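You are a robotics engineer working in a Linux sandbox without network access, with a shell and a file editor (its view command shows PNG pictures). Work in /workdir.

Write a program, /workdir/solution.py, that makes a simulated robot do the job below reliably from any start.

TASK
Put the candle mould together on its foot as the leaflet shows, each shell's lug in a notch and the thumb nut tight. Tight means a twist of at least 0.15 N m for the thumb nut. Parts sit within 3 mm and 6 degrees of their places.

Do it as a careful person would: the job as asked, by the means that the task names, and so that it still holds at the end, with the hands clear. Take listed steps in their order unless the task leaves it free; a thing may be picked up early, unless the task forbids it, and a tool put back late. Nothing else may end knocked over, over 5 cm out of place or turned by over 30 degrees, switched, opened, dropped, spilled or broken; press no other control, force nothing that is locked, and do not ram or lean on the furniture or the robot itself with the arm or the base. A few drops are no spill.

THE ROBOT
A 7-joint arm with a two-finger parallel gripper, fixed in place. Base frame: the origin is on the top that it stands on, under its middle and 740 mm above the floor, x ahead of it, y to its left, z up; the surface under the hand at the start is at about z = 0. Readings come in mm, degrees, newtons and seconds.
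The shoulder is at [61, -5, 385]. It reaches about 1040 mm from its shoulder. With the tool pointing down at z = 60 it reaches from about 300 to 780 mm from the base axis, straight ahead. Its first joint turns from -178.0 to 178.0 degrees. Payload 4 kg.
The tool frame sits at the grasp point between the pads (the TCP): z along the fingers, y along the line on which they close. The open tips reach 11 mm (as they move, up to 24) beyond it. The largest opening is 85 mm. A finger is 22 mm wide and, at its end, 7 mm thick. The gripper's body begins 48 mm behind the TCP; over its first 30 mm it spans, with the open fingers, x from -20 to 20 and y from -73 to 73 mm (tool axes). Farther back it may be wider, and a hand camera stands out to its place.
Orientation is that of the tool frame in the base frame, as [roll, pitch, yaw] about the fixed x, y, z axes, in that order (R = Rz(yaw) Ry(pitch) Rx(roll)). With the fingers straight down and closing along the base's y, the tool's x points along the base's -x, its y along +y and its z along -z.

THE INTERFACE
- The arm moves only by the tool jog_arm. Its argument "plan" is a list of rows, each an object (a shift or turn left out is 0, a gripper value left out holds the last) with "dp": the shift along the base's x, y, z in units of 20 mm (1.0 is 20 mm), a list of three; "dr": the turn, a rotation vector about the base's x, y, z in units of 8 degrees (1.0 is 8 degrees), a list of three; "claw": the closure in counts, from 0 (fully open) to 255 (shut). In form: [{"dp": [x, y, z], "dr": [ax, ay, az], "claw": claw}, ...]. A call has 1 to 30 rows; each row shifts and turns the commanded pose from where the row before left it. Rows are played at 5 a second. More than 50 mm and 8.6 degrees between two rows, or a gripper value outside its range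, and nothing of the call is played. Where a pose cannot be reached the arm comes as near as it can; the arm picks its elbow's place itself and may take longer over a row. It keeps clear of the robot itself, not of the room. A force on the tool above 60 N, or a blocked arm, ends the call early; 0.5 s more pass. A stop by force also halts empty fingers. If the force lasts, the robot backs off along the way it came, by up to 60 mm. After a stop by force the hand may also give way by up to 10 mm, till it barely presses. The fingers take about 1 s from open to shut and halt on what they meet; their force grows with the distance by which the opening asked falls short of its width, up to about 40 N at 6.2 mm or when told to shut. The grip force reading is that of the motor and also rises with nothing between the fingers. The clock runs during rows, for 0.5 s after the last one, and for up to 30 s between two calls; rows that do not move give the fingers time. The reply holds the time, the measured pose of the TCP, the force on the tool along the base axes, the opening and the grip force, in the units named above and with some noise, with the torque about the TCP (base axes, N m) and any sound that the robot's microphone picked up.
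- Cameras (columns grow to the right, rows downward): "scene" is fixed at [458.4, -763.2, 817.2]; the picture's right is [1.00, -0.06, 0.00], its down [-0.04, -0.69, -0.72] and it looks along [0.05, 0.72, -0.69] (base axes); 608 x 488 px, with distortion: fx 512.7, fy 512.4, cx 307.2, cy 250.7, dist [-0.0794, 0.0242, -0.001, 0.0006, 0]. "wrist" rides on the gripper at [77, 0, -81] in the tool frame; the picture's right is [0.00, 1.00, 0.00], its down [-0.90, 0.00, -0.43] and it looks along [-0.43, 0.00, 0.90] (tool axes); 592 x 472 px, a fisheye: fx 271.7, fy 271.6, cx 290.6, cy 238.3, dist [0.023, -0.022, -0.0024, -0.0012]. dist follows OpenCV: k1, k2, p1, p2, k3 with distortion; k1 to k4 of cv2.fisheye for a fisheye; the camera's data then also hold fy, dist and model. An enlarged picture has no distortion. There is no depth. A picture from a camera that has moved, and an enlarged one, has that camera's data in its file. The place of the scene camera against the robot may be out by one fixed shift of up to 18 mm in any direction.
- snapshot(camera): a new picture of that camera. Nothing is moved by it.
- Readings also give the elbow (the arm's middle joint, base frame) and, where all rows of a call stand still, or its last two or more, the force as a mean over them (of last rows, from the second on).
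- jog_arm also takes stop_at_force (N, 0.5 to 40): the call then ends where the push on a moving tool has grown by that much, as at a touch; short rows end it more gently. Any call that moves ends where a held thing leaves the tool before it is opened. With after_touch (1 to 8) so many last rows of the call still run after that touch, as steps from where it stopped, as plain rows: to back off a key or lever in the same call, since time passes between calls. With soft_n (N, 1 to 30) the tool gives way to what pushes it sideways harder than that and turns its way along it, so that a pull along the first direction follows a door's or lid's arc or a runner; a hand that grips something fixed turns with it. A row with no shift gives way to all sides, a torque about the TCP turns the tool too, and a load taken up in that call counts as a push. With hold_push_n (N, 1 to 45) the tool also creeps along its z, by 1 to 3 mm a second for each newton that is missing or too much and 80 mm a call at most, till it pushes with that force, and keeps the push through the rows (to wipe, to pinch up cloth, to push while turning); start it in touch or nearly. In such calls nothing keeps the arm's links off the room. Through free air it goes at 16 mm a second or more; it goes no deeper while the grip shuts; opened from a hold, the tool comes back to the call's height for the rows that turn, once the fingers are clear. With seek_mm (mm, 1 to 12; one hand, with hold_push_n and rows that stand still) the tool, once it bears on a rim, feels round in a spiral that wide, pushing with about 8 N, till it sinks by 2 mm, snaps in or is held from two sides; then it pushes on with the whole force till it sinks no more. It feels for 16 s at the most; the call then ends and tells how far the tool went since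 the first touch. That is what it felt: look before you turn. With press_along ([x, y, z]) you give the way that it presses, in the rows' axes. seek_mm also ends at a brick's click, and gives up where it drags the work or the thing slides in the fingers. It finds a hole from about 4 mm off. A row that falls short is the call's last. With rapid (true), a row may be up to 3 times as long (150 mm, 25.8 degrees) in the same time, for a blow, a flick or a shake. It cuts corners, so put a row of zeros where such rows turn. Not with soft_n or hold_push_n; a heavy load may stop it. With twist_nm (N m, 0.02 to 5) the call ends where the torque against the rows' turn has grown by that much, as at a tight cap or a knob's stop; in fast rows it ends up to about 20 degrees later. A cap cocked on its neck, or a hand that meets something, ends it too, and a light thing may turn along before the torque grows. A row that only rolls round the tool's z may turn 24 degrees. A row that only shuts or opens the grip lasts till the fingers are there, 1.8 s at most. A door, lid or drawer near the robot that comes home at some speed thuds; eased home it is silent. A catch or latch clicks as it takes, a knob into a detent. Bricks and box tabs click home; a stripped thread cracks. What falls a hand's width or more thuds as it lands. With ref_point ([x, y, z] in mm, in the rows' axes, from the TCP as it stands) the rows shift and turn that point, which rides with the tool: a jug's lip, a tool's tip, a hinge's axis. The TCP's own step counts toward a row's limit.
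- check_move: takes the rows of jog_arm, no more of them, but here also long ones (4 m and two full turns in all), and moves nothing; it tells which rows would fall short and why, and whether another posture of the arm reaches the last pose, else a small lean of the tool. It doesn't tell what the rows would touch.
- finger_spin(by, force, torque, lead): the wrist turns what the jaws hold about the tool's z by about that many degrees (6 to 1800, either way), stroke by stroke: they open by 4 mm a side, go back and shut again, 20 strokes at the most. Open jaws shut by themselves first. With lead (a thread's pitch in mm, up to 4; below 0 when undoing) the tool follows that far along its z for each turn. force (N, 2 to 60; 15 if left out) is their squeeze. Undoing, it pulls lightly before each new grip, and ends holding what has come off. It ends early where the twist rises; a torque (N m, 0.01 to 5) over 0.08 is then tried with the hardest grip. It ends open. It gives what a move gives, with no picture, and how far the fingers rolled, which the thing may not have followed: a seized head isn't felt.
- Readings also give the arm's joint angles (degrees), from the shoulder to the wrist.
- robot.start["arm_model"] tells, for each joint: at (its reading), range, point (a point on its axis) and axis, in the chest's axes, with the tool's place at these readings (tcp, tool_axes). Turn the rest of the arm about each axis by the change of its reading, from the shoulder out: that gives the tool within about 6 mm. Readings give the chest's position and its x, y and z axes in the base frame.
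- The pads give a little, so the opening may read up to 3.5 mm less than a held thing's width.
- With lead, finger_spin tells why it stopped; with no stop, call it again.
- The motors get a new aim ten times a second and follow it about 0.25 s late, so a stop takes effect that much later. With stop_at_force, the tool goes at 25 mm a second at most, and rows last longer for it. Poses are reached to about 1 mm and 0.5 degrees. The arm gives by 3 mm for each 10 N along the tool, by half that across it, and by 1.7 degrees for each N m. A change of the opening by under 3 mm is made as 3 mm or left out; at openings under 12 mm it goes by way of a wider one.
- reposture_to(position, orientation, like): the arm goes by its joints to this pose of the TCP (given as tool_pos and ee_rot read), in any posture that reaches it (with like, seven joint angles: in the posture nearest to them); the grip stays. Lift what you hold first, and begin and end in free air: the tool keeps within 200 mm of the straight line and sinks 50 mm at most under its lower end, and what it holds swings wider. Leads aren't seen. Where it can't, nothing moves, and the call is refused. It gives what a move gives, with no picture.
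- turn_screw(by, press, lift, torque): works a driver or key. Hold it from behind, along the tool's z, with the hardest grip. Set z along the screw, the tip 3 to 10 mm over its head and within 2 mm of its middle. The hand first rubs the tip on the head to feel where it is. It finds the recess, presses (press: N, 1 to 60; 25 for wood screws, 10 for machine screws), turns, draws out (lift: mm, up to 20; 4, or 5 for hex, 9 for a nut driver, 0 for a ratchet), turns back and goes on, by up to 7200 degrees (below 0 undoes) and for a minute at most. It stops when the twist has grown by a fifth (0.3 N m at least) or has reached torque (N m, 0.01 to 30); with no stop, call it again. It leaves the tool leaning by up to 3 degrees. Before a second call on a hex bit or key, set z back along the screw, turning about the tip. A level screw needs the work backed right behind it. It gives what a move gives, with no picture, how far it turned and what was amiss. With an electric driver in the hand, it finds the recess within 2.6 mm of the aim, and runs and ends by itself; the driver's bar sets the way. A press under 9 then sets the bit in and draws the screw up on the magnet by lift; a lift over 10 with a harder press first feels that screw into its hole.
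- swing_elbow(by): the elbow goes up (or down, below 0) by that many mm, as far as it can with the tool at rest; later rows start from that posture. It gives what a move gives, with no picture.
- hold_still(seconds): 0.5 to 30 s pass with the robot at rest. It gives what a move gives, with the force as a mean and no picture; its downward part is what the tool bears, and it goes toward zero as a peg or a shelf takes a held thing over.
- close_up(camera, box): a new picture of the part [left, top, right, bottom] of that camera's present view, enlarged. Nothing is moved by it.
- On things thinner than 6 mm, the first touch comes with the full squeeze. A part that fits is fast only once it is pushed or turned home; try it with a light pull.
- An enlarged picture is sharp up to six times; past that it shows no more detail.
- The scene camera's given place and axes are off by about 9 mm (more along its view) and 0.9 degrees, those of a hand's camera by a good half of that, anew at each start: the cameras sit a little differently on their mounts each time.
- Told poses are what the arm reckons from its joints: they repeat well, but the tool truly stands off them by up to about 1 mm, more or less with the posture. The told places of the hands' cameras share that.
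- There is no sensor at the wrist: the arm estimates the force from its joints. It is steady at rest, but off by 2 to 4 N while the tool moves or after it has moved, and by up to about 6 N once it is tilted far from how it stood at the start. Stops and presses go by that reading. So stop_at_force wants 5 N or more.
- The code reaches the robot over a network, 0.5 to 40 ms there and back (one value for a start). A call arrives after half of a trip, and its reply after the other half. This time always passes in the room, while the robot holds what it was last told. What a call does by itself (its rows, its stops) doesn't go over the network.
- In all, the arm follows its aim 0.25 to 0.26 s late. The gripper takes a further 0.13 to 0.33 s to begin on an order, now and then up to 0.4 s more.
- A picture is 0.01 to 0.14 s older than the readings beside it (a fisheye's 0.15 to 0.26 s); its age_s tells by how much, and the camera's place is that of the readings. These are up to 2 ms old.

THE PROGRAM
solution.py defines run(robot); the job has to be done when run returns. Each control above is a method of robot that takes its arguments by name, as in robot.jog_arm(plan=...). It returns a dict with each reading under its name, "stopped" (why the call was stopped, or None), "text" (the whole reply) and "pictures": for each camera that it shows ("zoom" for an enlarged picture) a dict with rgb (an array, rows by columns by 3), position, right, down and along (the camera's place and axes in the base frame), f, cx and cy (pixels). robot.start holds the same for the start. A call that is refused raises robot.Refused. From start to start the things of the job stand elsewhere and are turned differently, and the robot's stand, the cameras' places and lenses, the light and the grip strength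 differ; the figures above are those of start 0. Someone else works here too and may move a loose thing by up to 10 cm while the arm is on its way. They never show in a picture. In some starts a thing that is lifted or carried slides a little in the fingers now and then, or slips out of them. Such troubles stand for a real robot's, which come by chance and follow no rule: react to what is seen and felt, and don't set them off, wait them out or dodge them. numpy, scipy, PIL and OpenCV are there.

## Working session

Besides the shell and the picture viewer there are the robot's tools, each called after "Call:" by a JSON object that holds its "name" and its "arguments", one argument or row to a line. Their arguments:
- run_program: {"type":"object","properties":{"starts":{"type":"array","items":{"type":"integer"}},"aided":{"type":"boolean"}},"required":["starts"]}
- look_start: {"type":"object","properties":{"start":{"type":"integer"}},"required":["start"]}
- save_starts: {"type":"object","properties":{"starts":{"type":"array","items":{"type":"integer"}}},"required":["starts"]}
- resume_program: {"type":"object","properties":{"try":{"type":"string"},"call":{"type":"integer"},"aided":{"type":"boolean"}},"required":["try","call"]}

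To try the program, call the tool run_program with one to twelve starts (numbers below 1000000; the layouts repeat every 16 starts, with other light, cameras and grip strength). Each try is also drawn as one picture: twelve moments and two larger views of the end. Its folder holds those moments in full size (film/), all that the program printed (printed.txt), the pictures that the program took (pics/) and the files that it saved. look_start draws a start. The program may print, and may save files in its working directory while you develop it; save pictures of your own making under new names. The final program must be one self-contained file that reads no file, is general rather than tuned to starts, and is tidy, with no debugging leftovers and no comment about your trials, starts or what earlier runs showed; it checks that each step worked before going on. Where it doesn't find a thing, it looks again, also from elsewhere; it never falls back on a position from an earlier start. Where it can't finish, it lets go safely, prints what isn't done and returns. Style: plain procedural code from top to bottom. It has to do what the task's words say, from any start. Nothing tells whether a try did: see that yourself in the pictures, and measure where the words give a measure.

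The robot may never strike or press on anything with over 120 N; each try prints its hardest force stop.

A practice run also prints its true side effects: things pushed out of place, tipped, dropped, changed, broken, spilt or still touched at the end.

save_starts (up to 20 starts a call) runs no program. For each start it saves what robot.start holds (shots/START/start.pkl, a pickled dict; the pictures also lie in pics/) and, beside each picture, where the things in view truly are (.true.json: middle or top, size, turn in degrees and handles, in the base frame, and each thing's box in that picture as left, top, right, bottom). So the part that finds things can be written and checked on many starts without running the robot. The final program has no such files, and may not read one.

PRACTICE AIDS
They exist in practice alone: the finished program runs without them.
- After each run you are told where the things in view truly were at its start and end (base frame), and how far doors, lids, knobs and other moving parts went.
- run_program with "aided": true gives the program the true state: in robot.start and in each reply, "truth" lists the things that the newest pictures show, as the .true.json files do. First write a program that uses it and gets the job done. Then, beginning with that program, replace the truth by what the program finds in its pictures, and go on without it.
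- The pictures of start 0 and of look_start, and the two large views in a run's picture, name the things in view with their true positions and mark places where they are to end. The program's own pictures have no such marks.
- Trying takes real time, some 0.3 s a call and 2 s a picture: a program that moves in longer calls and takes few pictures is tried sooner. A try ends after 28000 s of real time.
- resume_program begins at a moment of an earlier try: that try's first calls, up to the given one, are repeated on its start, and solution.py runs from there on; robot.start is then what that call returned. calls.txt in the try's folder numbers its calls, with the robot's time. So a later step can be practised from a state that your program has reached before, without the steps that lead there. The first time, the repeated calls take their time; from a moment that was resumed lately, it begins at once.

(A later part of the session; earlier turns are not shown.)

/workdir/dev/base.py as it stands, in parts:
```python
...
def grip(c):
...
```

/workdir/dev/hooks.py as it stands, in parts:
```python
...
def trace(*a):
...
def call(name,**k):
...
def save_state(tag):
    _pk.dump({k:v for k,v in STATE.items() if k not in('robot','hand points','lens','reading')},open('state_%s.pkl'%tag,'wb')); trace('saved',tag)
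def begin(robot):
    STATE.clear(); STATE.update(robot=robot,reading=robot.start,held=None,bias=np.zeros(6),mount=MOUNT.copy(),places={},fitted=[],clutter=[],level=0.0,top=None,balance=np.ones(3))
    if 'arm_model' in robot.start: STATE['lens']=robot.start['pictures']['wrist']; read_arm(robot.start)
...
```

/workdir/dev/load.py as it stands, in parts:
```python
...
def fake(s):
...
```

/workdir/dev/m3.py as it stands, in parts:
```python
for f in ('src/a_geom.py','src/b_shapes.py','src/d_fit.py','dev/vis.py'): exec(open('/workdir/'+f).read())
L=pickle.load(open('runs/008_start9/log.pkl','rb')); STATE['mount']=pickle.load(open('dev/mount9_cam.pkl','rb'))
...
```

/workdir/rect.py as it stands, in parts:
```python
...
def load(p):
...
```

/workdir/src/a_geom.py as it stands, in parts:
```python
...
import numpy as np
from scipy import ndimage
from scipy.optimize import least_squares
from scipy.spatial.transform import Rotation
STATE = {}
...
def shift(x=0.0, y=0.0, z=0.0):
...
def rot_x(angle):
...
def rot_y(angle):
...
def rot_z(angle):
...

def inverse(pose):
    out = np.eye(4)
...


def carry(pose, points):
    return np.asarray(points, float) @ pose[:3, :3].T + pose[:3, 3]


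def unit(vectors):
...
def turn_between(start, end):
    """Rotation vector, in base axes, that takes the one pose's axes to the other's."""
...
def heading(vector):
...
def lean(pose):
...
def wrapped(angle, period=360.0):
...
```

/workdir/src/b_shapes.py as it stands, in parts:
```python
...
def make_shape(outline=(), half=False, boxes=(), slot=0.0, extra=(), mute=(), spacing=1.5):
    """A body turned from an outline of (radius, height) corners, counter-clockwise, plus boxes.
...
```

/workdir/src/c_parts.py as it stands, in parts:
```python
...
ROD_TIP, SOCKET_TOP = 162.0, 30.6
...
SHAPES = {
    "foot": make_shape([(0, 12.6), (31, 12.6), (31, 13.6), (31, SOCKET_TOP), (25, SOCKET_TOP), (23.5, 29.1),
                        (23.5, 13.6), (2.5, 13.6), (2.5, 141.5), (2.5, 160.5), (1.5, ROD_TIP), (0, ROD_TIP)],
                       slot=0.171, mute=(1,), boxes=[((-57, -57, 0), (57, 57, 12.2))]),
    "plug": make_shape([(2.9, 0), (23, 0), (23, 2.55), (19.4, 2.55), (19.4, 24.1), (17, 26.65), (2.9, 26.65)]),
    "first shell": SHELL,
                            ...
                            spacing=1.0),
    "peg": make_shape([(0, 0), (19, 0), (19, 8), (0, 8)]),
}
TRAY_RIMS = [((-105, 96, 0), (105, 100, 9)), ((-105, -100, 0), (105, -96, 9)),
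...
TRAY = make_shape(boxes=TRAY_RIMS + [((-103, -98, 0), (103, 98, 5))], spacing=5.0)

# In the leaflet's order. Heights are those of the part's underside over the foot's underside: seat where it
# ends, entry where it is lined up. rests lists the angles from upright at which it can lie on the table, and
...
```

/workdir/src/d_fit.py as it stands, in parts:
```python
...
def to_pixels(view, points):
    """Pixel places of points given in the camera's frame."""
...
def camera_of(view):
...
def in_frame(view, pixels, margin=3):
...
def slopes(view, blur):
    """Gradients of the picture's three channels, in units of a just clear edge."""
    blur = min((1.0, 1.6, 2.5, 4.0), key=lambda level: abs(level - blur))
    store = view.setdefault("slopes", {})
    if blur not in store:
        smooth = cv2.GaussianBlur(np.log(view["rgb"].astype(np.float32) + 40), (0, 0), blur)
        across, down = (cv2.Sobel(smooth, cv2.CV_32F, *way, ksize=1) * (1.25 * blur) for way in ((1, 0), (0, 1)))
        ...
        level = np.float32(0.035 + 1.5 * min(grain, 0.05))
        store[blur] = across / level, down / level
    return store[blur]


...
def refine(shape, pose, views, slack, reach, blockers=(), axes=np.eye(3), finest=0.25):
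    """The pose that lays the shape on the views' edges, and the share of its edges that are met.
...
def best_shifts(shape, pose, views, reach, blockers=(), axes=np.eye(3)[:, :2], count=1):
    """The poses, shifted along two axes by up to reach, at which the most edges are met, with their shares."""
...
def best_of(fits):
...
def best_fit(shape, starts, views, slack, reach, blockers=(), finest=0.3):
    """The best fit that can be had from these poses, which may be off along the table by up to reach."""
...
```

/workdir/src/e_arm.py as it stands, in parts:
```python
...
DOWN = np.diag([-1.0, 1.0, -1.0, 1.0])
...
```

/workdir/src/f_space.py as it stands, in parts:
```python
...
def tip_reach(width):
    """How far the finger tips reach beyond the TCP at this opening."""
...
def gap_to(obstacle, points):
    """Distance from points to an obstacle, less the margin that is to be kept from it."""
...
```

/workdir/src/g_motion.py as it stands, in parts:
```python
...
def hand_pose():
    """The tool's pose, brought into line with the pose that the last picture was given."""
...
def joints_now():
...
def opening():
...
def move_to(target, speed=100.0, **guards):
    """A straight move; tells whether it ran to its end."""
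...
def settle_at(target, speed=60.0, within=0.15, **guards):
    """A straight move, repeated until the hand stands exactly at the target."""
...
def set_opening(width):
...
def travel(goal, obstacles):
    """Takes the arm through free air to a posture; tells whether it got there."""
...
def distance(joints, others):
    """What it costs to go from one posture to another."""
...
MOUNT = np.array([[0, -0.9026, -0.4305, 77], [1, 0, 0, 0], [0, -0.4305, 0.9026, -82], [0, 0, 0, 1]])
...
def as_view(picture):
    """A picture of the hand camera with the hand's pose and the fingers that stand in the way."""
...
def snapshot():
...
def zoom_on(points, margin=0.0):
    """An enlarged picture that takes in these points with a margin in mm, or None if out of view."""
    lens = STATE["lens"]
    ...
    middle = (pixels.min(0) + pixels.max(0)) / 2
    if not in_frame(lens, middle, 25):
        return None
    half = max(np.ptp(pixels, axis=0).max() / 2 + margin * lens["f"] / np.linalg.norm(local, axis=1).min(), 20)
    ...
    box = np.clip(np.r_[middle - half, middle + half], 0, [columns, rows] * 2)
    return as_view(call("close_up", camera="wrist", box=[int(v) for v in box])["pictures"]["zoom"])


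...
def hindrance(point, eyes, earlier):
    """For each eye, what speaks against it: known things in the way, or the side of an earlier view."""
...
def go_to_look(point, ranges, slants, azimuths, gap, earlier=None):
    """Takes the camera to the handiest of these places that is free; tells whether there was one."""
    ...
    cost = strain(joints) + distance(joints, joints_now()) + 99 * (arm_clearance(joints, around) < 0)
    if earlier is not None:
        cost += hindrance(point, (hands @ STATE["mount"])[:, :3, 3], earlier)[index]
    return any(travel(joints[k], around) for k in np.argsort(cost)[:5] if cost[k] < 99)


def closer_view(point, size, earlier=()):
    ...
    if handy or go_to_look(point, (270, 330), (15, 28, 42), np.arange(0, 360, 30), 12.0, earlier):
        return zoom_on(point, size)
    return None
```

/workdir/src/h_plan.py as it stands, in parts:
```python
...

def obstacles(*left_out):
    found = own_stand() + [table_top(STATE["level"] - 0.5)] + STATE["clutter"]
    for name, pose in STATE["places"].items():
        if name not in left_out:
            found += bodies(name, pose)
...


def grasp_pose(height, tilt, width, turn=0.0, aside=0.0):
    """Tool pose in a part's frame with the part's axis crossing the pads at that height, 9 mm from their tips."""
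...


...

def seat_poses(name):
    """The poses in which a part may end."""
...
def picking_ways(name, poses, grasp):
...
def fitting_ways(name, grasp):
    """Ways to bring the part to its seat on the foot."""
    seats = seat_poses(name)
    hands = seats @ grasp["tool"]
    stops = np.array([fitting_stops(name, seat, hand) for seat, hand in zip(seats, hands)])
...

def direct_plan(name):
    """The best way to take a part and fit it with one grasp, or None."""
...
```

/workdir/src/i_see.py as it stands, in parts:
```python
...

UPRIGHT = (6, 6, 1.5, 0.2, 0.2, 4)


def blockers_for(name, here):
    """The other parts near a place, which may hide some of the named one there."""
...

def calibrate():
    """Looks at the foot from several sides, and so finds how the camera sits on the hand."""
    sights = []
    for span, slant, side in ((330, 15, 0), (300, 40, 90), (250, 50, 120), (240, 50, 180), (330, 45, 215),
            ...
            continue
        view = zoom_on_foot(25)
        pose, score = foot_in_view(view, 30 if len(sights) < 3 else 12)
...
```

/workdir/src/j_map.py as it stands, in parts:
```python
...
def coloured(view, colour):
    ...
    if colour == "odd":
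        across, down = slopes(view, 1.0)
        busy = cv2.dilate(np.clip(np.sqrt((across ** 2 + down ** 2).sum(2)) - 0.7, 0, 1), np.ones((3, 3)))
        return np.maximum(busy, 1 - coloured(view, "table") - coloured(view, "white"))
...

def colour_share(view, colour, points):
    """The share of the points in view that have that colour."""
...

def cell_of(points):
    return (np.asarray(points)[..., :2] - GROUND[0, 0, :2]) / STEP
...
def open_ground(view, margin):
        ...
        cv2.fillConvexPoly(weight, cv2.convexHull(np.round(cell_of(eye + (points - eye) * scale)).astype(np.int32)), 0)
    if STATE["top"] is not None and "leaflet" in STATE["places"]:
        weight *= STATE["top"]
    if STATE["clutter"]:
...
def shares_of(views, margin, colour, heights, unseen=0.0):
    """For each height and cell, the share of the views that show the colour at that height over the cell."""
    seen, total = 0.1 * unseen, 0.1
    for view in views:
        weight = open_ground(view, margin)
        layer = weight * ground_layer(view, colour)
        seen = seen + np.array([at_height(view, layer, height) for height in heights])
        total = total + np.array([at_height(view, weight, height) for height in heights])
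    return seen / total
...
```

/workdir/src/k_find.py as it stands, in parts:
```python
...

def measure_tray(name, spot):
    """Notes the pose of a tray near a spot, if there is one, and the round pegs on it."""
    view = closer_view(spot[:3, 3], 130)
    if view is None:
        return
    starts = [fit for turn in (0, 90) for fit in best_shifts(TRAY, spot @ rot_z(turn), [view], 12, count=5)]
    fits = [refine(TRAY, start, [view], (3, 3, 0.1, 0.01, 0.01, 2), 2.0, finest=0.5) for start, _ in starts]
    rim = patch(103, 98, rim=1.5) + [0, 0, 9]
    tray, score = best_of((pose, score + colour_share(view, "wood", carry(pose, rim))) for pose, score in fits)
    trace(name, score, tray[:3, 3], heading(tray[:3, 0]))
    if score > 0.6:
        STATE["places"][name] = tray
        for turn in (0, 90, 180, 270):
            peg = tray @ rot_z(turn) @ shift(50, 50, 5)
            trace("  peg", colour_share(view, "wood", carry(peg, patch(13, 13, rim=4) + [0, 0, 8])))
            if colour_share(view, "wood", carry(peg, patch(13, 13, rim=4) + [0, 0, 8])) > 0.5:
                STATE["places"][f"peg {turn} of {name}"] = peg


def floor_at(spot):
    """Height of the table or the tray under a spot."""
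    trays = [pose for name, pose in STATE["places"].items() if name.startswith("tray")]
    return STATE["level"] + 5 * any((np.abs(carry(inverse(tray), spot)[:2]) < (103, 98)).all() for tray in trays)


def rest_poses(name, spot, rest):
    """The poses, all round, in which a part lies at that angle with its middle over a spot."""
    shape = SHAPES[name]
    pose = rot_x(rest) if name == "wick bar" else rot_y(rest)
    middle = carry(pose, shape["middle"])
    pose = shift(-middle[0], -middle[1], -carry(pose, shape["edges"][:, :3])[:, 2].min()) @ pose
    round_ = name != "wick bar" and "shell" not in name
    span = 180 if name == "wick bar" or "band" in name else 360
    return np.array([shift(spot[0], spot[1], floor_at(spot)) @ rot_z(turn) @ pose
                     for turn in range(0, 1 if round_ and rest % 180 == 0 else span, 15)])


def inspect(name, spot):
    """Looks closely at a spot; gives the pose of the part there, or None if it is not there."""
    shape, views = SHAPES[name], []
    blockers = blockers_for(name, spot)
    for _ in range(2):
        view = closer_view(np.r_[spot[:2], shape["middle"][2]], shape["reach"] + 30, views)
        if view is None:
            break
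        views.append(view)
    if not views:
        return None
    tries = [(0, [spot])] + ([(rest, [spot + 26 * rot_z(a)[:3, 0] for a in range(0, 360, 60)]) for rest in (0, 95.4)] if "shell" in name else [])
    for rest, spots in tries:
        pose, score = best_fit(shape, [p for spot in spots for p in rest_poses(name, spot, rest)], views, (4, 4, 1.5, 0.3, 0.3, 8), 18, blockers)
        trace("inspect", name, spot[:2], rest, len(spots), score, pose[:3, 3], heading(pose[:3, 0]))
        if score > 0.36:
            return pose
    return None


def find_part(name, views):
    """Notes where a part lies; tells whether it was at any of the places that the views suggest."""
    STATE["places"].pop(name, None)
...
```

View /workdir/pics/v.png

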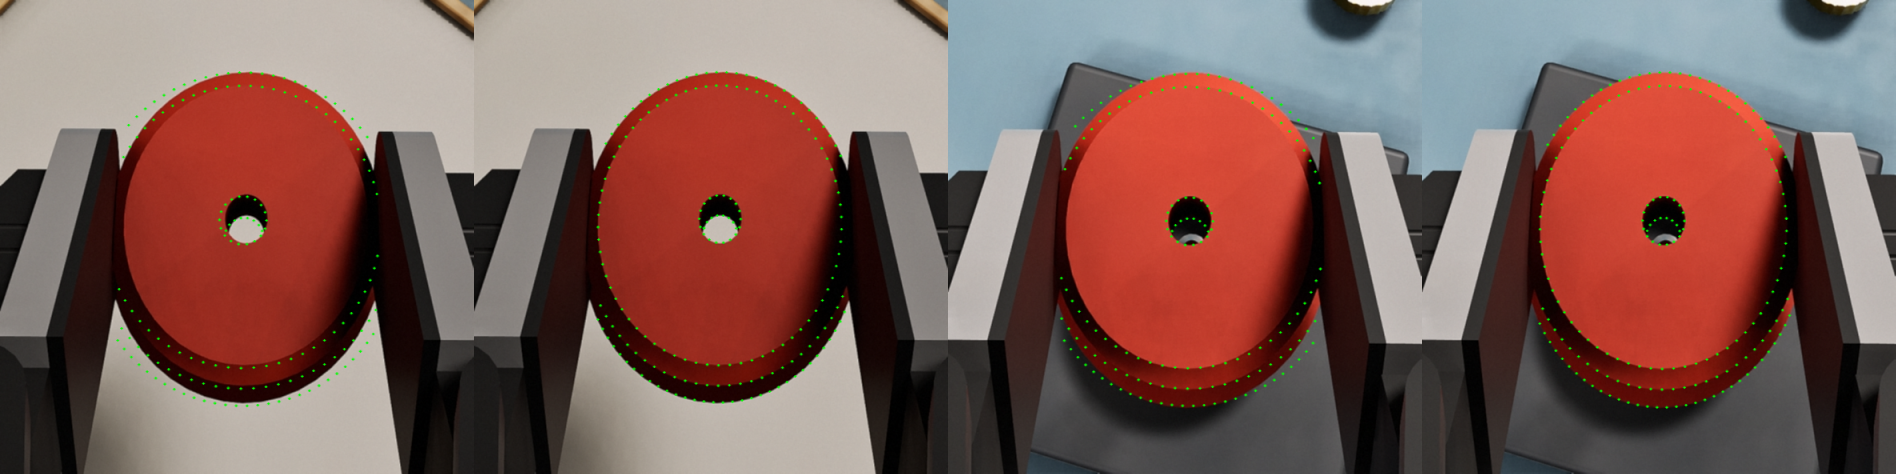

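```bash
cd /workdir; python3 - <<'E'
p='src/a_geom.py'; s=open(p).read()
a=s.index('def inverse'); b=s.index('def carry')
s=s[:a]+s[b:]
s=s.replace("from scipy import ndimage\n","from numpy.linalg import inv as inverse\nfrom scipy import ndimage\n")
open(p,'w').write(s)

p='src/c_parts.py'; s=open(p).read()
a=s.index("# In the leaflet's order")
s=s[:a]+'''# In the leaflet's order. seat is the height of the part's underside over the foot's where it ends, entry where it
# is lined up. The pads close on its width and stay above grip. rests lists the angles from upright at which it
# can lie on the table, and hull the (radius, bottom, top) of cylinders that hold it.
HALF_TUBE = {"seat": 16.2, "entry": 46.0, "width": 45.9, "grip": 88.0, "rests": (0, 95.4, -90),
             "hull": [(30, 0, 39), (26, 39, 75), (23, 75, 110)]}
PARTS = {
    "plug": {"seat": 13.6, "entry": 168.0, "width": 38.8, "grip": 11.0, "rests": (0, 99.5, 180),
             "hull": [(23, 0, 3), (19.5, 3, 27)]},
    "first shell": HALF_TUBE,
    "second shell": HALF_TUBE,
    "blue band": {"seat": 55.1, "entry": 134.0, "width": 60.4, "grip": 2.5, "rests": (0, 90), "hull": [(30.2, 0, 14)]},
    "yellow band": {"seat": 91.1, "entry": 134.0, "width": 56.0, "grip": 2.5, "rests": (0, 90), "hull": [(28, 0, 14)]},
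    "collar": {"seat": 118.8, "entry": 134.0, "width": 59.0, "grip": 4.0, "rests": (0, 85.6, 180),
               "hull": [(29.5, 0, 21.3)]},
    "wick bar": {"seat": 140.0, "entry": 168.0, "width": 18.0, "grip": 2.2, "rests": (0, 90), "hull": []},
    "thumb nut": {"seat": 149.0, "entry": 168.0, "width": 26.7, "grip": 4.5, "rests": (0, 90, 180),
                  "hull": [(13.4, 0, 15)]},
}
'''
s=s.replace('''    "peg": make_shape([(0, 0), (19, 0), (19, 8), (0, 8)]),
''','')
open(p,'w').write(s)

p='src/h_plan.py'; s=open(p).read()
s=s.replace('''def obstacles(*left_out):
    found''','''def obstacles(*left_out):
    """All that is in the way; while a part is missing, that is all the room just over the table."""
    left_out += STATE["held"][:1] if STATE["held"] else ()
    found''')
a=s.index('def grasp_pose'); b=s.index('def seat_poses')
s=s[:a]+'''def floor_at(spot):
    """Height of the table, the tray or the foot's plate under a spot."""
    tops = [(name == "foot" and (np.abs(local) < 57).all()) * 13.6 + (name.startswith("tray") and (np.abs(local) < (103, 98)).all()) * 5
            for name, pose in STATE["places"].items() for local in [carry(inverse(pose), spot)[:2]]]
    return STATE["level"] + max(tops)


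def rest_poses(name, spot, rest, step=15):
    """The poses, all round, in which a part lies at that angle with its middle over a spot."""
    shape = SHAPES[name]
    pose = rot_x(rest) if name == "wick bar" else rot_y(rest)
    middle = carry(pose, shape["middle"])
    pose = shift(-middle[0], -middle[1], -carry(pose, shape["edges"][:, :3])[:, 2].min()) @ pose
    span = 180 if name == "wick bar" else 360 if "shell" in name or rest % 180 else 1
    return [shift(spot[0], spot[1], floor_at(spot)) @ rot_z(turn) @ pose for turn in range(0, span, step)]


def twins(name, pose):
    """The poses in which the part looks the same as in this one, as far as they matter for a grasp."""
    step = 360 if "shell" in name else 180 if name == "wick bar" else 15
    if step == 15 and abs(pose[2, 2]) < 0.5:
        pose, step = pose @ rot_z(heading(pose[2])), 180
    return np.array([pose @ rot_z(angle) for angle in range(0, 360, step)])


def pad_drop(tilt):
    """How far a pad's lowest corner lies under the point at which it grips."""
    return 11 * abs(np.sin(np.radians(tilt))) + 9 * abs(np.cos(np.radians(tilt)))


def grasp_pose(height, tilt, width, turn=0.0, aside=0.0):
    """Tool pose in a part's frame with the part's axis crossing the pads at that height, 9 mm from their tips."""
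    return rot_z(turn) @ shift(aside, 0, height) @ rot_y(tilt) @ DOWN @ shift(z=9 - tip_reach(width - 2))


def grasps(name):
    """Ways to hold a part, the plainest first; final marks those with which it may be fitted."""
    part, found = PARTS[name], []

    def add(height, tilt, width=part["width"], turn=0.0, aside=0.0, cost=0.0, final=True):
        slant = wrapped(tilt, 180) if abs(tilt) > 90 else tilt
        found.append({"tool": grasp_pose(height, tilt, width, turn, aside), "tilt": tilt, "width": width, "final": final,
                      "open": min(width + 16, 85), "cost": cost + abs(slant) / 30 + 1.5 * (slant < 0)})

    for tilt in (0, 15, 30, 45, 58, 64, 70, -15, -25, -35):
        height = part["grip"] + pad_drop(tilt)
        add(height, tilt, final=name != "second shell" and (name != "thumb nut" or tilt == 0))
        if "shell" in name:
            add(height, tilt, turn=180, final=name == "first shell")
        if name == "wick bar":
            add(height, tilt, 72, 90, aside=6 * (tilt == 70), cost=2)
        if 180 in part["rests"]:
            top = SHAPES[name]["high"]
            add(top[2] - 2.5 - pad_drop(tilt), 180 + tilt, 2 * top[0], final=False)
    if "shell" in name:
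        add(99, 0, aside=13, cost=0.5)
        add(99, 0, turn=180, aside=-13, cost=0.5)
        add(99, 90, turn=180, final=name == "first shell")
        add(99, 90, aside=12, final=False)
        add(99, 70, aside=15, final=False)
    return sorted(found, key=lambda grasp: grasp["cost"])


'''+s[b:]
s=s.replace('''    seats = seat_poses(name)
    hands = seats @ grasp["tool"]''','''    seats = seat_poses(name)
    hands = seats @ grasp["tool"]''')
a=s.index('def direct_plan')
s=s[:a]+'''def free_spots(name):
    """Places on the bare table with much room round them, within easy reach."""
    cells = GROUND[::5, ::5][cv2.erode(STATE["top"].astype(np.uint8), np.ones((45, 45)))[::5, ::5] > 0]
    cells = cells[np.abs(np.hypot(cells[:, 0], cells[:, 1]) - 500) < 150]
    around = [body for body in obstacles(name) if body["name"] != "table"]
    room = np.min([gap_to(body, cells + [0, 0, height]) for body in around for height in (5, 70)], 0)
    room[[floor_at(cell) > STATE["level"] for cell in cells]] -= 20
    spots = []
    while len(spots) < 4 and room.max(initial=0) > 45:
        spots.append(cells[room.argmax()])
        room[np.linalg.norm(cells - spots[-1], axis=1) < 120] = 0
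    return spots


def resting_ways(name, grasp, rest, spots):
    """Ways to lay the part down at that angle on one of the spots."""
    poses = [twin for spot in spots for pose in rest_poses(name, spot, rest, 30) for twin in twins(name, shift(z=0.7) @ pose)]
    return picking_ways(name, np.array(poses), grasp) if poses else []


def best_plan(name, rest=None):
    """The best way to take a part and fit it, or to lay it down at that angle; None if there is none."""
    spots = [] if rest is None else free_spots(name)
    best = None
    for grasp in grasps(name):
        if (rest is None and not grasp["final"]) or (best and best["cost"] < grasp["cost"] + 3):
            continue
        picks = picking_ways(name, twins(name, STATE["places"][name]), grasp)
        drops = picks and (fitting_ways(name, grasp) if rest is None else resting_ways(name, grasp, rest, spots))
        if drops:
            cost, pick, drop = best_pair(picks, drops)
            if not best or cost + grasp["cost"] < best["cost"]:
                best = {"cost": cost + grasp["cost"], "grasp": grasp, "pick": pick, "drop": drop, "rest": rest}
    return best


def next_plan(name):
    """A plan that fits the part or, failing that, one that lays it down where it is easier to take."""
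    rests = [rest for rest in PARTS[name]["rests"] if 0 <= rest < lean(STATE["places"][name]) + 20]
    return next(filter(None, (best_plan(name, rest) for rest in [None] + rests)), None)


def order_shells():
    """Names the two shells so that they go in with the least trouble."""
    places, costs = STATE["places"], []
    pair = places["first shell"], places["second shell"]
    for order in (pair, pair[::-1]):
        places["first shell"], places["second shell"] = order
        first = best_plan("first shell")
        places["first shell"] = first["drop"]["part"] if first else seat_poses("first shell")[0]
        STATE["fitted"].append("first shell")
        costs.append(sum(plan["cost"] if plan else 30 for plan in (first, best_plan("second shell"))))
        STATE["fitted"].pop()
    places["first shell"], places["second shell"] = pair if costs[0] <= costs[1] else pair[::-1]
'''
open(p,'w').write(s)

p='src/k_find.py'; s=open(p).read()
a=s.index('def measure_tray')
s=s[:a]+'''def measure_tray(name, spot):
    """Notes the pose of a tray near a spot, if there is one, and the round pegs on it."""
    views = []
    for _ in range(2):
        views += closer_view(spot[:3, 3], 130, views)
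    starts = [fit for turn in (0, 90) for fit in best_shifts(TRAY, spot @ rot_z(turn), views, 12, count=5)]
    fits = [refine(TRAY, start, views, (3, 3, 0.1, 0.01, 0.01, 2), 2.0, finest=0.5) for start, _ in starts]
    rim, disc = patch(103, 98, rim=1.5) + [0, 0, 9], patch(13, 13, rim=4) + [0, 0, 8]
    tray, score = best_of((pose, score + colour_share(views, "wood", carry(pose, rim))) for pose, score in fits)
    trace(name, score, tray[:3, 3], heading(tray[:3, 0]))
    if score > 0.6:
        STATE["places"][name] = tray
        for turn in (0, 90, 180, 270):
            peg = tray @ rot_z(turn) @ shift(50, 50, 5)
            trace("  peg", colour_share(views, "wood", carry(peg, disc)))
            if colour_share(views, "wood", carry(peg, disc)) > 0.6:
                STATE["places"][f"peg {turn} of {name}"] = peg


def inspect(name, spot):
    """Looks closely at a spot from two sides; gives the pose of the part there, or None if it is not there."""
    shape, views = SHAPES[name], []
    for _ in range(2):
        views += closer_view(np.r_[spot[:2], shape["middle"][2]], shape["reach"] + 30, views)
    blockers = blockers_for(name, spot)
    ring = [spot] + [spot + 26 * rot_z(turn)[:3, 0] for turn in range(0, 360, 60) if "shell" in name]
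    rests = PARTS[name]["rests"] + ((20, 40) if "shell" not in name else ())
    best = None, 0.38
    for rest, spots in [(0, [spot])] + [(rest, ring) for rest in rests if rest or len(ring) > 1]:
        starts = [pose for middle in spots for pose in rest_poses(name, middle, rest, 15 if rest in (0, 95.4, -90) else 20)]
        level = best_fit(shape, starts, views, (4, 4, 1.5, 0.1, 0.1, 8), 18, blockers)
        loose, score = refine(shape, level[0], views, (3, 3, 3, 10, 10, 10), 3.0, blockers, finest=0.3)
        trace("inspect", name, spot[:2], rest, len(spots), level[1], level[0][:3, 3], heading(level[0][:3, 0]), "loose", score, lean(loose))
        best = best_of([best, level, (loose, score - 0.08)])
        if best[1] > (0.5 if "shell" in name else 0.62):
            break
    return best[0]


def find_part(name, views):
    """Notes where a part lies; tells whether it was at any of the places that the views suggest."""
    for spot in part_spots(name, views, 4):
        STATE["tag"] = name + " %.0f %.0f" % tuple(spot[:2])
        pose = inspect(name, spot)
        if pose is not None:
            STATE["places"][name] = pose
            return True
    return False


def views_round(spot):
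    """Two wide pictures of the table round a spot."""
    views = []
    for _ in range(2):
        if go_to_look(np.r_[spot[:2], 0], (340, 400), (10, 25), np.arange(0, 360, 30), 12.0, views):
            views.append(snapshot())
    return views


def search(name):
    """Looks for a part, first round where it was last seen and then all over the table."""
    if name in STATE["lost"] and find_part(name, views_round(STATE["lost"][name])):
        return True
    return any(find_part(name, survey(attempt)) for attempt in (1, 2, 0))


def learn_scene():
    """Finds all that is on the table; gives the names of what could not be found."""
    places, views = STATE["places"], []
    for attempt in range(3):
        STATE["tag"] = "survey"
        views += survey(attempt)
        balance_colours(views)
        find_leaflet(views)
        STATE["tag"] = "cal"
        if ("leaflet" in places or attempt == 2) and any(calibrate(foot) for foot in find_large("foot", views, 0.35)):
            break
    else:
        return ["foot"]
    find_leaflet(views)
    map_cloth(views)
    STATE["tag"] = "tray"
    for number, spot in enumerate(find_large("tray", views, 0.5)):
        measure_tray(f"tray {number}", spot)
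    order = sorted(PARTS, key=lambda name: ("shell" in name) + 2 * (name == "thumb nut"))
    missing = [name for name in order if not find_part(name, views)]
    return [name for name in missing if not search(name)]
'''
s=s.replace('''def measure_tray''','''def find_leaflet(views):
    """Notes how far the table reaches and where the leaflet stands on it."""
    STATE["places"].pop("leaflet", None)
    map_table(views)
    for pose in find_large("leaflet", views, 0.45)[:1]:
        STATE["places"]["leaflet"] = pose


def measure_tray''')
open(p,'w').write(s)

p='src/j_map.py'; s=open(p).read()
a=s.index('def colour_share'); b=s.index('def cell_of')
s=s[:a]+'''def colour_share(views, colour, points):
    """The share of the points that have that colour, in the view where it is greatest."""
    shares = [0.0]
    for view in views:
        pixels = to_pixels(view, carry(inverse(camera_of(view)), points))
        columns, rows = np.round(pixels[in_frame(view, pixels)]).astype(int).T
        shares.append(coloured(view, colour)[rows, columns].sum() / len(points))
    return float(max(shares))


'''+s[b:]
s=s.replace('''    if STATE["top"] is not None and "leaflet" in STATE["places"]:
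        weight *= STATE["top"]''','''    if "leaflet" in STATE["places"]:
        weight *= STATE["top"]''')
s=s.replace("    seen, total = 0.1 * unseen, 0.1\n","    total = np.full((len(heights),) + GROUND.shape[:2], 0.1, np.float32)\n    seen = total * unseen\n")
s=s.replace("seen = seen + np.array(","seen += np.array(").replace("total = total + np.array(","total += np.array(")
s=s.replace('''        across, down = slopes(view, 1.0)
''','''        across, down = slopes(view, 1.0)
''')
open(p,'w').write(s)

p='src/d_fit.py'; s=open(p).read()
s=s.replace('''    store = view.setdefault("slopes", {})
    if blur not in store:
''','''    store = STATE["slopes"]
    found = [entry for entry in store if entry[0] is view and entry[1] == blur]
    if not found:
''').replace('''        store[blur] = across / level, down / level
    return store[blur]''','''        found = [(view, blur, (across / level, down / level))]
        store[:] = store[-7:] + found
    return found[0][2]''')
open(p,'w').write(s)

p='src/g_motion.py'; s=open(p).read()
s=s.replace('''        return zoom_on(point, size)
    return None''','''        return zoom_on(point, size)
    return []''')
s=s.replace('''    """An enlarged picture that takes in these points with a margin in mm, or None if out of view."""''','''    """A list of one enlarged picture that takes in these points with a margin in mm; empty if they are out of view."""''')
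s=s.replace('''    if not in_frame(lens, middle, 25):
        return None''','''    if not in_frame(lens, middle, 25):
        return []''')
s=s.replace('''    return as_view(call("close_up", camera="wrist", box=[int(v) for v in box])["pictures"]["zoom"])''','''    return [as_view(call("close_up", camera="wrist", box=[int(v) for v in box])["pictures"]["zoom"])]''')
s=s.replace('''    if earlier is not None:
        cost += hindrance(point, (hands @ STATE["mount"])[:, :3, 3], earlier)[index]''','''    if earlier is not None:
        eyes = (hands @ STATE["mount"])[:, :3, 3]
        cost += (hindrance(point, eyes, earlier) - 4 * unit(eyes - point)[:, 2])[index]''')
s=s.replace("if cost[k] < 99)","if cost[k] < 90)")
open(p,'w').write(s)

p='src/i_see.py'; s=open(p).read()
s=s.replace('''def calibrate():
    """Looks at the foot from several sides, and so finds how the camera sits on the hand."""
    sights = []''','''def calibrate(guess):
    """Looks at the foot from several sides, and so finds it and how the camera sits on the hand."""
    STATE["places"]["foot"], sights = guess, []''')
a=s.index('        view = zoom_on_foot(25)')
s=s[:a]+'''        for view in zoom_on_foot(25):
            pose, score = foot_in_view(view, 30 if len(sights) < 3 else 12)
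            trace("calibration view", span, slant, side, score, pose[:3, 3])
            if score > 0.3:
                sights.append((view, inverse(camera_of(view)) @ pose))
                align_mount(sights)
    views = [view for view, _ in sights]
    if len(views) < 3 or polish_mount(views) < 0.3:
        del STATE["places"]["foot"]
        STATE["mount"] = MOUNT
        return False
    foot = STATE["places"]["foot"]
    fits = [refine(SHAPES["foot"], foot @ rot_z(turn), views, (0.3, 0.3, 0.1, 0.01, 0.01, 1), 0.5) for turn in (0, 90)]
    STATE["places"]["foot"] = best_of(fits)[0]
    STATE["level"] = STATE["places"]["foot"][2, 3]
    trace("calibrated", [f[1] for f in fits], STATE["mount"][:3, 3], turn_between(MOUNT, STATE["mount"]), STATE["places"]["foot"][:3, 3], heading(STATE["places"]["foot"][:3, 0]))
    return True
'''
s=s.replace("UPRIGHT = (6, 6, 1.5, 0.2, 0.2, 4)\n\n\n","")
open(p,'w').write(s)
E
cat > src/m_work.py <<'E'


# ---------------------------------------------------------------- taking and holding

def forget(name, pose):
    """Notes that a part is no longer where it was thought to be."""
    STATE["places"].pop(name, None)
    STATE["lost"][name] = carry(pose, SHAPES[name]["middle"])
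    STATE["held"] = None


def hand_for(part):
    """The hand's pose that puts the held part in that pose."""
    return part @ inverse(STATE["held"][1])


def held_pose():
    return hand_pose() @ STATE["held"][1]


def still_held():
    """Whether the part is still between the fingers; forgets its place if it is not."""
    if STATE["held"] and STATE["reading"].get("stopped"):
        call("hold_still", seconds=1.0)
    if STATE["held"] and (opening() < STATE["grasp"]["width"] - 9 or STATE["reading"]["grasp_force"] < 5):
        print(f"The {STATE['held'][0]} is not in the fingers.")
        trace("LOST", opening(), STATE["reading"]["grasp_force"], held_pose()[:3, 3])
        forget(STATE["held"][0], held_pose())
    return STATE["held"] is not None


def look_in_hand():
    """Measures anew how the held part sits in the fingers; tells whether it could be made out."""
    if not still_held():
        return False
    name, place = STATE["held"]
    shape = SHAPES[name]
    squash = np.diag([1, min((opening() + 0.6) / PARTS[name]["width"], 1) if name == "plug" else 1, 1, 1])
    views = zoom_on(corners(name, held_pose()), 8)
    for view in views:
        view["blockers"].pop()
    hand = hand_pose()
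    axes, slack = hand[:3, :3], (3, 0.7, 3, 0.7, 4, 2)
    pose, score = refine(shape, hand @ place @ squash, views, slack, 2.0, axes=axes, finest=0.2)
    if score < 0.55:
        swung = [hand @ shift(z=12) @ rot_y(angle) @ shift(z=-12) @ place @ squash for angle in range(-40, 41, 10)]
        starts = [fit for start in swung for fit in best_shifts(shape, start, views, 14, axes=axes[:, ::2], count=2)]
        starts.sort(key=lambda fit: -fit[1])
        fits = [refine(shape, start, views, slack, 2.0, axes=axes, finest=0.2) for start, _ in starts[:5]]
        trace("  wide", score, [f[1] for f in fits])
        pose, score = best_of([(pose, score)] + [(other, share - 0.05) for other, share in fits])
    change = inverse(hand) @ pose @ inverse(squash)
    trace("in hand", name, score, carry(change, shape["middle"]) - carry(place, shape["middle"]), turn_between(place, change), "w", opening(), STATE["reading"]["grasp_force"])
    if score > 0.3:
        STATE["held"] = name, change
    return score > 0.3


def check_place(name, views):
    """Refits a part near its noted pose; tells whether the newest view shows it there."""
    shape, pose = SHAPES[name], STATE["places"][name]
    blockers = blockers_for(name, pose[:3, 3])
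    sway = 0.1 if lean(pose) < 2 else 2.0
    fits = [refine(shape, pose, views, (2, 2, 1, sway, sway, 3), 1.5, blockers)]
    if fits[0][1] < 0.5:
        fits.append(best_fit(shape, [pose], views, (2, 2, 1, sway, sway, 3), 8, blockers, 0.25))
    pose = best_of(fits)[0]
    score = refine(shape, pose, views[-1:], (0.3, 0.3, 0.3, 0.1, 0.1, 0.3), 0.5, blockers)[1]
    trace("part", name, [f[1] for f in fits], score, pose[:3, 3] - STATE["places"][name][:3, 3], pose[:3, 3], heading(pose[:3, 0]))
    if score > 0.3:
        STATE["places"][name] = pose
    return score > 0.3


def withdraw(hand, stops):
    """Takes the hand out along the stops of a way, from as high as it stands."""
    for stop in stops:
        if hand[2, 3] + stop[2] > hand_pose()[2, 3] + 2:
            move_to(shift(*stop) @ hand, 80) or move_to(shift(*stop) @ hand, 80)


def take(name, plan):
    """Grips a part and lifts it; tells whether it is in the fingers."""
    grasp, way = plan["grasp"], plan["pick"]
    STATE["places"][name], STATE["grasp"] = way["part"], grasp
    set_opening(grasp["open"])
    if not travel(way["joints"], obstacles()):
        return False
    views, there = [], True
    for stop in way["stops"][:1:-1]:
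        there = there and move_to(shift(*stop) @ STATE["places"][name] @ grasp["tool"], 70)
        views += zoom_on(corners(name, STATE["places"][name]), 10) if there else []
        there = there and check_place(name, views)
    hand = STATE["places"][name] @ grasp["tool"]
    there = there and move_to(shift(*way["stops"][2]) @ hand, 25) and feel_to(hand, 20) < 3
    if there:
        place = inverse(hand_pose()) @ STATE["places"][name]
        set_opening(0)
        trace("gripped", opening(), STATE["reading"]["grasp_force"], STATE["reading"]["wrist_force"])
        there = -7 < opening() - grasp["width"] < 2.5
        if there:
            STATE["held"] = name, place
        else:
            set_opening(grasp["open"])
    withdraw(hand, way["stops"][2:])
    if not there:
        print(f"The {name} was not where it had been seen.")
        forget(name, STATE["places"][name])
    return there and still_held()


def feel_to(target, speed, force=9.0):
    """A guarded move that gives up at a lasting touch; gives how far short of the target it ends."""
    for _ in range(4):
        start = hand_pose()[:3, 3]
        if move_to(target, speed, stop_at_force=force) or np.linalg.norm(hand_pose()[:3, 3] - start) < 2.0:
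            break
        if STATE["held"] and not still_held():
            break
    trace("  feel", hand_pose()[:3, 3] - target[:3, 3], STATE["reading"]["wrist_force"], STATE["reading"].get("stopped"))
    return float(np.linalg.norm(hand_pose()[:3, 3] - target[:3, 3]))


def as_held():
    """The grasp as the part now sits in the fingers."""
    return dict(STATE["grasp"], tool=inverse(STATE["held"][1]))


def nearest_ways(ways):
    return sorted(ways, key=lambda way: way["cost"] + distance(way["joints"], joints_now()))[:3]


def lay_down(name, planned=()):
    """Lays the held part on a free spot of the table, upright if the grasp allows it."""
    spots = free_spots(name)
    choices = (resting_ways(name, as_held(), rest, spots) for rest in PARTS[name]["rests"])
    for way in list(planned) or nearest_ways(next(filter(None, choices), [])):
        if still_held() and travel(way["joints"], obstacles()) and still_held():
            look_in_hand()
            if still_held():
                hand = hand_for(way["part"])
                move_to(shift(*way["stops"][2]) @ hand, 70)
                feel_to(hand, 15, 6.0)
                set_opening(STATE["grasp"]["open"])
                withdraw(hand, way["stops"][2:])
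                forget(name, way["part"])


# ---------------------------------------------------------------- fitting

def measure_foot(views):
    """Refits the foot, with all that is on it; tells whether the views show it."""
    shape, foot = SHAPES["foot"], STATE["places"]["foot"]
    blockers = blockers_for("foot", foot[:3, 3])
    fits = [refine(shape, foot, views, (3, 3, 1, 0.15, 0.15, 1), 1.5, blockers)]
    if fits[0][1] < 0.4:
        fits.append(best_fit(shape, [foot @ rot_z(turn) for turn in (0, -5, 5)], views, (3, 3, 1, 0.15, 0.15, 3), 12, blockers, 0.25))
    pose, score = best_of(fits)
    trace("foot", [f[1] for f in fits], pose[:3, 3] - foot[:3, 3], heading(pose[:3, 0]), "tip", carry(pose, [0, 0, ROD_TIP]))
    if score > 0.25:
        move_foot(pose)
    return score > 0.25


def line_up(name, way):
    """Holds the part over its seat after looking at the foot and into the hand; gives the seat, or None."""
    on_foot = inverse(STATE["places"]["foot"]) @ way["part"]
    if not (travel(way["joints"], obstacles()) and still_held()):
        return None
    views = zoom_on_foot()
    move_to(shift(*way["stops"][-2] - way["stops"][-1]) @ hand_pose(), 100)
    if not (still_held() and measure_foot(views + zoom_on_foot())):
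        return None
    seat = STATE["places"]["foot"] @ on_foot
    move_to(hand_for(shift(*way["stops"][2]) @ seat), 80)
    return seat if look_in_hand() else None


def path_down(name):
    """Legs from over the rod to where a part is let go: shift along its x, height over its seat, and speed."""
    entry = PARTS[name]["entry"] - PARTS[name]["seat"]
    if "shell" in name:
        return [(4, entry, 25), (1.5, entry - 3, 20), (0.3, 17, 20), (0.1, 0, 10)]
    end = {"plug": 7.5, "thumb nut": 6.0}.get(name, 0.0)
    middle = [(0, entry - 15, 10), (0, end + 16, 25)] if entry - end > 35 else []
    return [(0, entry, 25), (0, entry - 3, 20)] + middle + [(0, end, 4 if name == "thumb nut" else 10)]


def lower(name, seat, error):
    """Lowers the held part to its seat, off by a small error; tells whether it got there."""
    legs = path_down(name)
    for k, (out, height, speed) in enumerate(legs):
        target = hand_for(seat @ shift(out + error[0], error[1], height))
        short = feel_to(target, speed, 6.0 if name == "thumb nut" else 12.0 if name == "plug" and k > 2 else 9.0)
        if not still_held() or short > (2.5 if k + 1 == len(legs) else 4.0):
            return False
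        if k == 0 and height + PARTS[name]["seat"] < ROD_TIP and not look_in_hand():
            return False
        if k == 1:
            settle_at(target, 20)
    return True


def press_plug(seat, tilt):
    """Pushes the plug home with the finger tips on either side of the rod."""
    set_opening(16)
    feel_to(seat @ grasp_pose(14.5 + pad_drop(tilt), tilt, 18), 8, 20.0)
    move_to(seat @ grasp_pose(36 + pad_drop(tilt), tilt, 18), 40)
    set_opening(40)


def seat_error(name, seat):
    """Looks at a fitted part from the side; gives its pose against its seat, or None if it is not near there."""
    shape, views = SHAPES[name], []
    point = carry(seat, shape["middle"])
    sides = heading(seat[:3, 0]) + np.arange(-60, 61, 20) if "shell" in name else np.arange(0, 360, 20)
    blockers = [(SHAPES["foot"], STATE["places"]["foot"])] + [(SHAPES[other], STATE["places"][other]) for other in STATE["fitted"] if other != name]
    for _ in range(2):
        if go_to_look(point, (210, 260), (30, 40) if name == "plug" else (50, 62), sides, 15.0, views):
            views += zoom_on(corners(name, seat), 14)
        fits = [refine(shape, shift(z=rise) @ seat, views, (1, 1, 3, 2, 2, 3), 2.0, blockers, finest=0.3) for rise in (0, 3, 6, 10)]
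        pose, score = best_of(fits)
        error = inverse(seat) @ pose
        trace("CHECK", name, [f[1] for f in fits], error[:3, 3], "lean", lean(error), "yaw", heading(error[:3, 0]))
        if score > 0.4:
            return error
    return None


def fit(name, plan):
    """Brings the held part to its seat and lets it go; gives the seat, or None if it did not go in."""
    errors = [(0, 0), (0, 0), (0.7, 0), (-0.7, 0), (0, 0.7), (0, -0.7)]
    for error in errors:
        if not look_in_hand():
            return None
        slide = inverse(plan["grasp"]["tool"]) @ as_held()["tool"]
        ways = nearest_ways(fitting_ways(name, as_held()))
        if not ways and np.linalg.norm(slide[:3, 3]) < 3 and lean(slide) < 5:
            ways = [plan["drop"]]
        if not ways:
            return None
        way = ways[0]
        seat = line_up(name, way)
        if seat is None:
            if still_held():
                continue
            return None
        hand = hand_for(seat)
        done = lower(name, seat, error)
        if done:
            set_opening(STATE["grasp"]["open"])
            STATE["held"] = None
            if name == "plug":
                move_to(shift(z=22) @ hand_pose(), 40)
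                press_plug(seat, plan["grasp"]["tilt"])
        withdraw(hand, way["stops"][1:3] * ([0, 0, 1] if done else 1))
        if done:
            return seat
    return None


def assemble(name):
    """Takes a part to its seat, by way of the table where one grasp does not do; tells whether it sits there."""
    for _ in range(8):
        if name not in STATE["places"] and not search(name):
            return False
        STATE["tag"] = name
        plan = next_plan(name)
        if plan is None:
            forget(name, STATE["places"][name])
            continue
        trace("plan", name, plan["rest"], plan["cost"], plan["grasp"]["tilt"], plan["pick"]["joints"], plan["drop"]["joints"])
        if not take(name, plan):
            continue
        seat = fit(name, plan) if plan["rest"] is None else None
        if STATE["held"]:
            lay_down(name, [] if plan["rest"] is None else [plan["drop"]])
            if STATE["held"]:
                return False
        if seat is not None:
            STATE["places"][name] = seat
            STATE["fitted"].append(name)
            STATE["tag"] = "check " + name
            if seat_error(name, seat @ shift(z=6.5 * (name == "thumb nut"))) is not None or True:
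                return True
    return False


# ---------------------------------------------------------------- tightening the nut

def over_nut(height):
    """Brings the open fingers round the nut, with the wrist free to turn; tells whether that worked."""
    grasp = grasps("thumb nut")[0]
    seats = twins("thumb nut", STATE["places"]["thumb nut"] @ shift(z=height))
    set_opening(grasp["open"])
    ways = picking_ways("thumb nut", seats, grasp)
    ways.sort(key=lambda way: way["cost"] + abs(way["joints"][6]) / 60 + distance(way["joints"], joints_now()) / 2)
    for way in ways[:3]:
        if travel(way["joints"], obstacles()):
            hand = way["part"] @ grasp["tool"]
            move_to(shift(z=25) @ hand, 60)
            pose, score = refine(SHAPES["thumb nut"], way["part"], zoom_on(corners("thumb nut", way["part"]), 10), (1, 1, 0.5, 0.1, 0.1, 0.1), 1.0, blockers_for("thumb nut", hand[:3, 3]))
            trace("nut from above", score, pose[:3, 3] - way["part"][:3, 3], joints_now())
            return feel_to(hand, 15) < 1.5
    return False


def tighten():
    """Screws the nut down until the twist rises; tells whether it is tight."""
    if not over_nut(6.5):
        return False
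    for _ in range(8):
        reply = call("finger_spin", by=1800, force=15, torque=0.3, lead=0.8)
        trace(reply["text"].replace("\n", " | "))
        if reply["stopped"] and "twist" in reply["stopped"]:
            return True
    return False
E
sed -i "s/top=None,balance=np.ones(3))/top=None,balance=np.ones(3),slopes=[],lost={},grasp=None)/; s/if k not in('robot','hand points','lens','reading')/if k not in('robot','hand points','lens','reading','slopes')/" dev/hooks.py
cat > dev/p2.py <<'E'
exec(open('/workdir/dev/load.py').read())
import glob
for s in map(int,sys.argv[1:]):
    fake(s%16); d=sorted(glob.glob('/workdir/runs/*_start%d/state_found.pkl'%s))[-1]; S=pickle.load(open(d,'rb')); STATE.update(S)
    print('start',s); t0=time.time()
    for n in PARTS:
        if n=='first shell': order_shells()
        for k in range(3):
            t=time.time(); p=next_plan(n)
            if p: print('  %-12s rest %s cost %.1f tilt %.0f w %.0f pick %.1f drop %.1f'%(n,p['rest'],p['cost'],p['grasp']['tilt'],p['grasp']['width'],p['pick']['cost'],p['drop']['cost']),'%.1fs'%(time.time()-t)) if p['cost']>6.5 or p['rest'] is not None else 0
            else: print('  %-12s NONE %.1fs'%(n,time.time()-t),STATE['places'][n][:3,3])
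            STATE['places'][n]=p['drop']['part'] if p else seat_poses(n)[0]
            if not p or p['rest'] is None: break
        STATE['fitted'].append(n)
    print('  total %.0fs'%(time.time()-t0))
E
python3 dev/p2.py 8 9 10 11 12 13 > /tmp/a.txt 2>&1 & python3 dev/p2.py 14 15 16 17 19 20 > /tmp/b.txt 2>&1; wait; cat /tmp/a.txt /tmp/b.txt
```

```text
start 8
  plug         rest None cost 7.2 tilt 45 w 39 pick 1.8 drop 2.2 1.6s
  second shell NONE 0.9s [788.53 236.42   0.34]
  blue band    rest None cost 7.2 tilt 45 w 60 pick 1.6 drop 1.9 2.1s
  wick bar     rest None cost 7.5 tilt -25 w 18 pick 0.0 drop 2.0 2.3s
  thumb nut    rest 0 cost 3.0 tilt 15 w 27 pick 0.0 drop 0.0 0.9s
  total 16s
start 9
  plug         rest None cost 7.5 tilt 45 w 39 pick 0.3 drop 3.4 2.6s
  second shell rest None cost 7.3 tilt 0 w 46 pick 0.0 drop 4.5 0.2s
  blue band    rest None cost 7.2 tilt 45 w 60 pick 0.5 drop 1.9 1.0s
  thumb nut    rest 0 cost 4.5 tilt 30 w 27 pick 0.7 drop 0.0 1.9s
  total 13s
start 10
  plug         rest None cost 7.2 tilt 45 w 39 pick 0.0 drop 3.4 2.9s
  second shell rest None cost 9.7 tilt 0 w 46 pick 0.0 drop 6.3 0.4s
  blue band    rest None cost 7.3 tilt 45 w 60 pick 0.0 drop 1.9 2.9s
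  wick bar     rest None cost 7.4 tilt -15 w 18 pick 0.0 drop 2.0 2.4s
  total 22s
start 11
  plug         rest None cost 7.3 tilt 45 w 39 pick 0.0 drop 2.4 3.3s
  second shell NONE 1.6s [662.35  79.93  34.13]
  blue band    rest None cost 7.3 tilt 45 w 60 pick 1.3 drop 3.1 2.9s
  collar       rest None cost 6.5 tilt -25 w 59 pick 0.0 drop 0.9 3.6s
  wick bar     NONE 2.3s [ 117.31 -131.51    5.22]
  thumb nut    rest None cost 8.0 tilt 0 w 27 pick 0.3 drop 6.0 0.4s
  total 26s
start 12
  plug         rest None cost 6.9 tilt 45 w 39 pick 0.0 drop 3.4 2.8s
  second shell rest None cost 7.9 tilt 0 w 46 pick 0.0 drop 4.1 0.4s
  blue band    rest None cost 11.2 tilt 45 w 60 pick 3.4 drop 1.9 2.4s
  wick bar     rest None cost 10.7 tilt -35 w 72 pick 2.2 drop 0.8 2.7s
  total 18s
start 13
  plug         rest None cost 7.4 tilt 45 w 39 pick 0.0 drop 2.2 2.5s
  second shell rest None cost 9.2 tilt 0 w 46 pick 0.0 drop 6.2 0.4s
  blue band    rest None cost 7.6 tilt 45 w 60 pick 0.0 drop 1.9 2.8s
  yellow band  rest None cost 7.1 tilt 58 w 56 pick 0.0 drop 1.7 3.0s
  wick bar     rest None cost 8.8 tilt -35 w 18 pick 0.0 drop 2.0 3.5s
  total 25s
start 14
  second shell rest None cost 10.6 tilt 0 w 46 pick 0.0 drop 6.4 0.2s
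  blue band    rest None cost 8.5 tilt 45 w 60 pick 0.9 drop 1.9 1.4s
  wick bar     rest None cost 8.7 tilt -15 w 18 pick 1.7 drop 2.0 1.9s
  thumb nut    rest None cost 7.2 tilt 0 w 27 pick 0.7 drop 4.2 0.3s
  total 14s
start 15
  plug         NONE 0.9s [147.82 174.46   5.3 ]
  second shell rest None cost 8.2 tilt 0 w 46 pick 2.3 drop 2.1 0.4s
  blue band    rest None cost 6.8 tilt 45 w 60 pick 0.3 drop 2.5 2.9s
  total 18s
start 16
  plug         rest None cost 7.2 tilt 45 w 39 pick 0.0 drop 2.2 1.3s
  second shell rest None cost 8.1 tilt 0 w 46 pick 0.5 drop 4.7 0.2s
  blue band    rest None cost 7.2 tilt 45 w 60 pick 0.0 drop 1.9 1.5s
  total 7s
start 17
  plug         rest None cost 7.0 tilt 45 w 39 pick 0.0 drop 3.4 1.5s
  second shell rest None cost 10.0 tilt 0 w 46 pick 1.2 drop 5.1 0.3s
  blue band    rest None cost 8.0 tilt 45 w 60 pick 1.4 drop 3.1 1.7s
  yellow band  rest None cost 6.7 tilt 15 w 56 pick 1.4 drop 2.5 1.8s
  wick bar     rest None cost 8.0 tilt -15 w 18 pick 0.0 drop 2.0 1.3s
  total 14s
start 19
  plug         rest None cost 6.6 tilt 45 w 39 pick 0.0 drop 3.4 1.5s
  second shell rest None cost 7.9 tilt 0 w 46 pick 1.5 drop 2.8 0.2s
  blue band    rest None cost 7.6 tilt 45 w 60 pick 0.0 drop 1.9 1.4s
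  wick bar     rest None cost 9.0 tilt 64 w 18 pick 0.0 drop 3.2 1.5s
  total 11s
start 20
  plug         rest None cost 6.7 tilt 45 w 39 pick 0.0 drop 2.2 3.1s
  blue band    rest None cost 8.7 tilt 45 w 60 pick 1.6 drop 3.1 2.8s
  wick bar     rest None cost 6.7 tilt 15 w 18 pick 0.8 drop 2.0 3.0s
  total 19s
```

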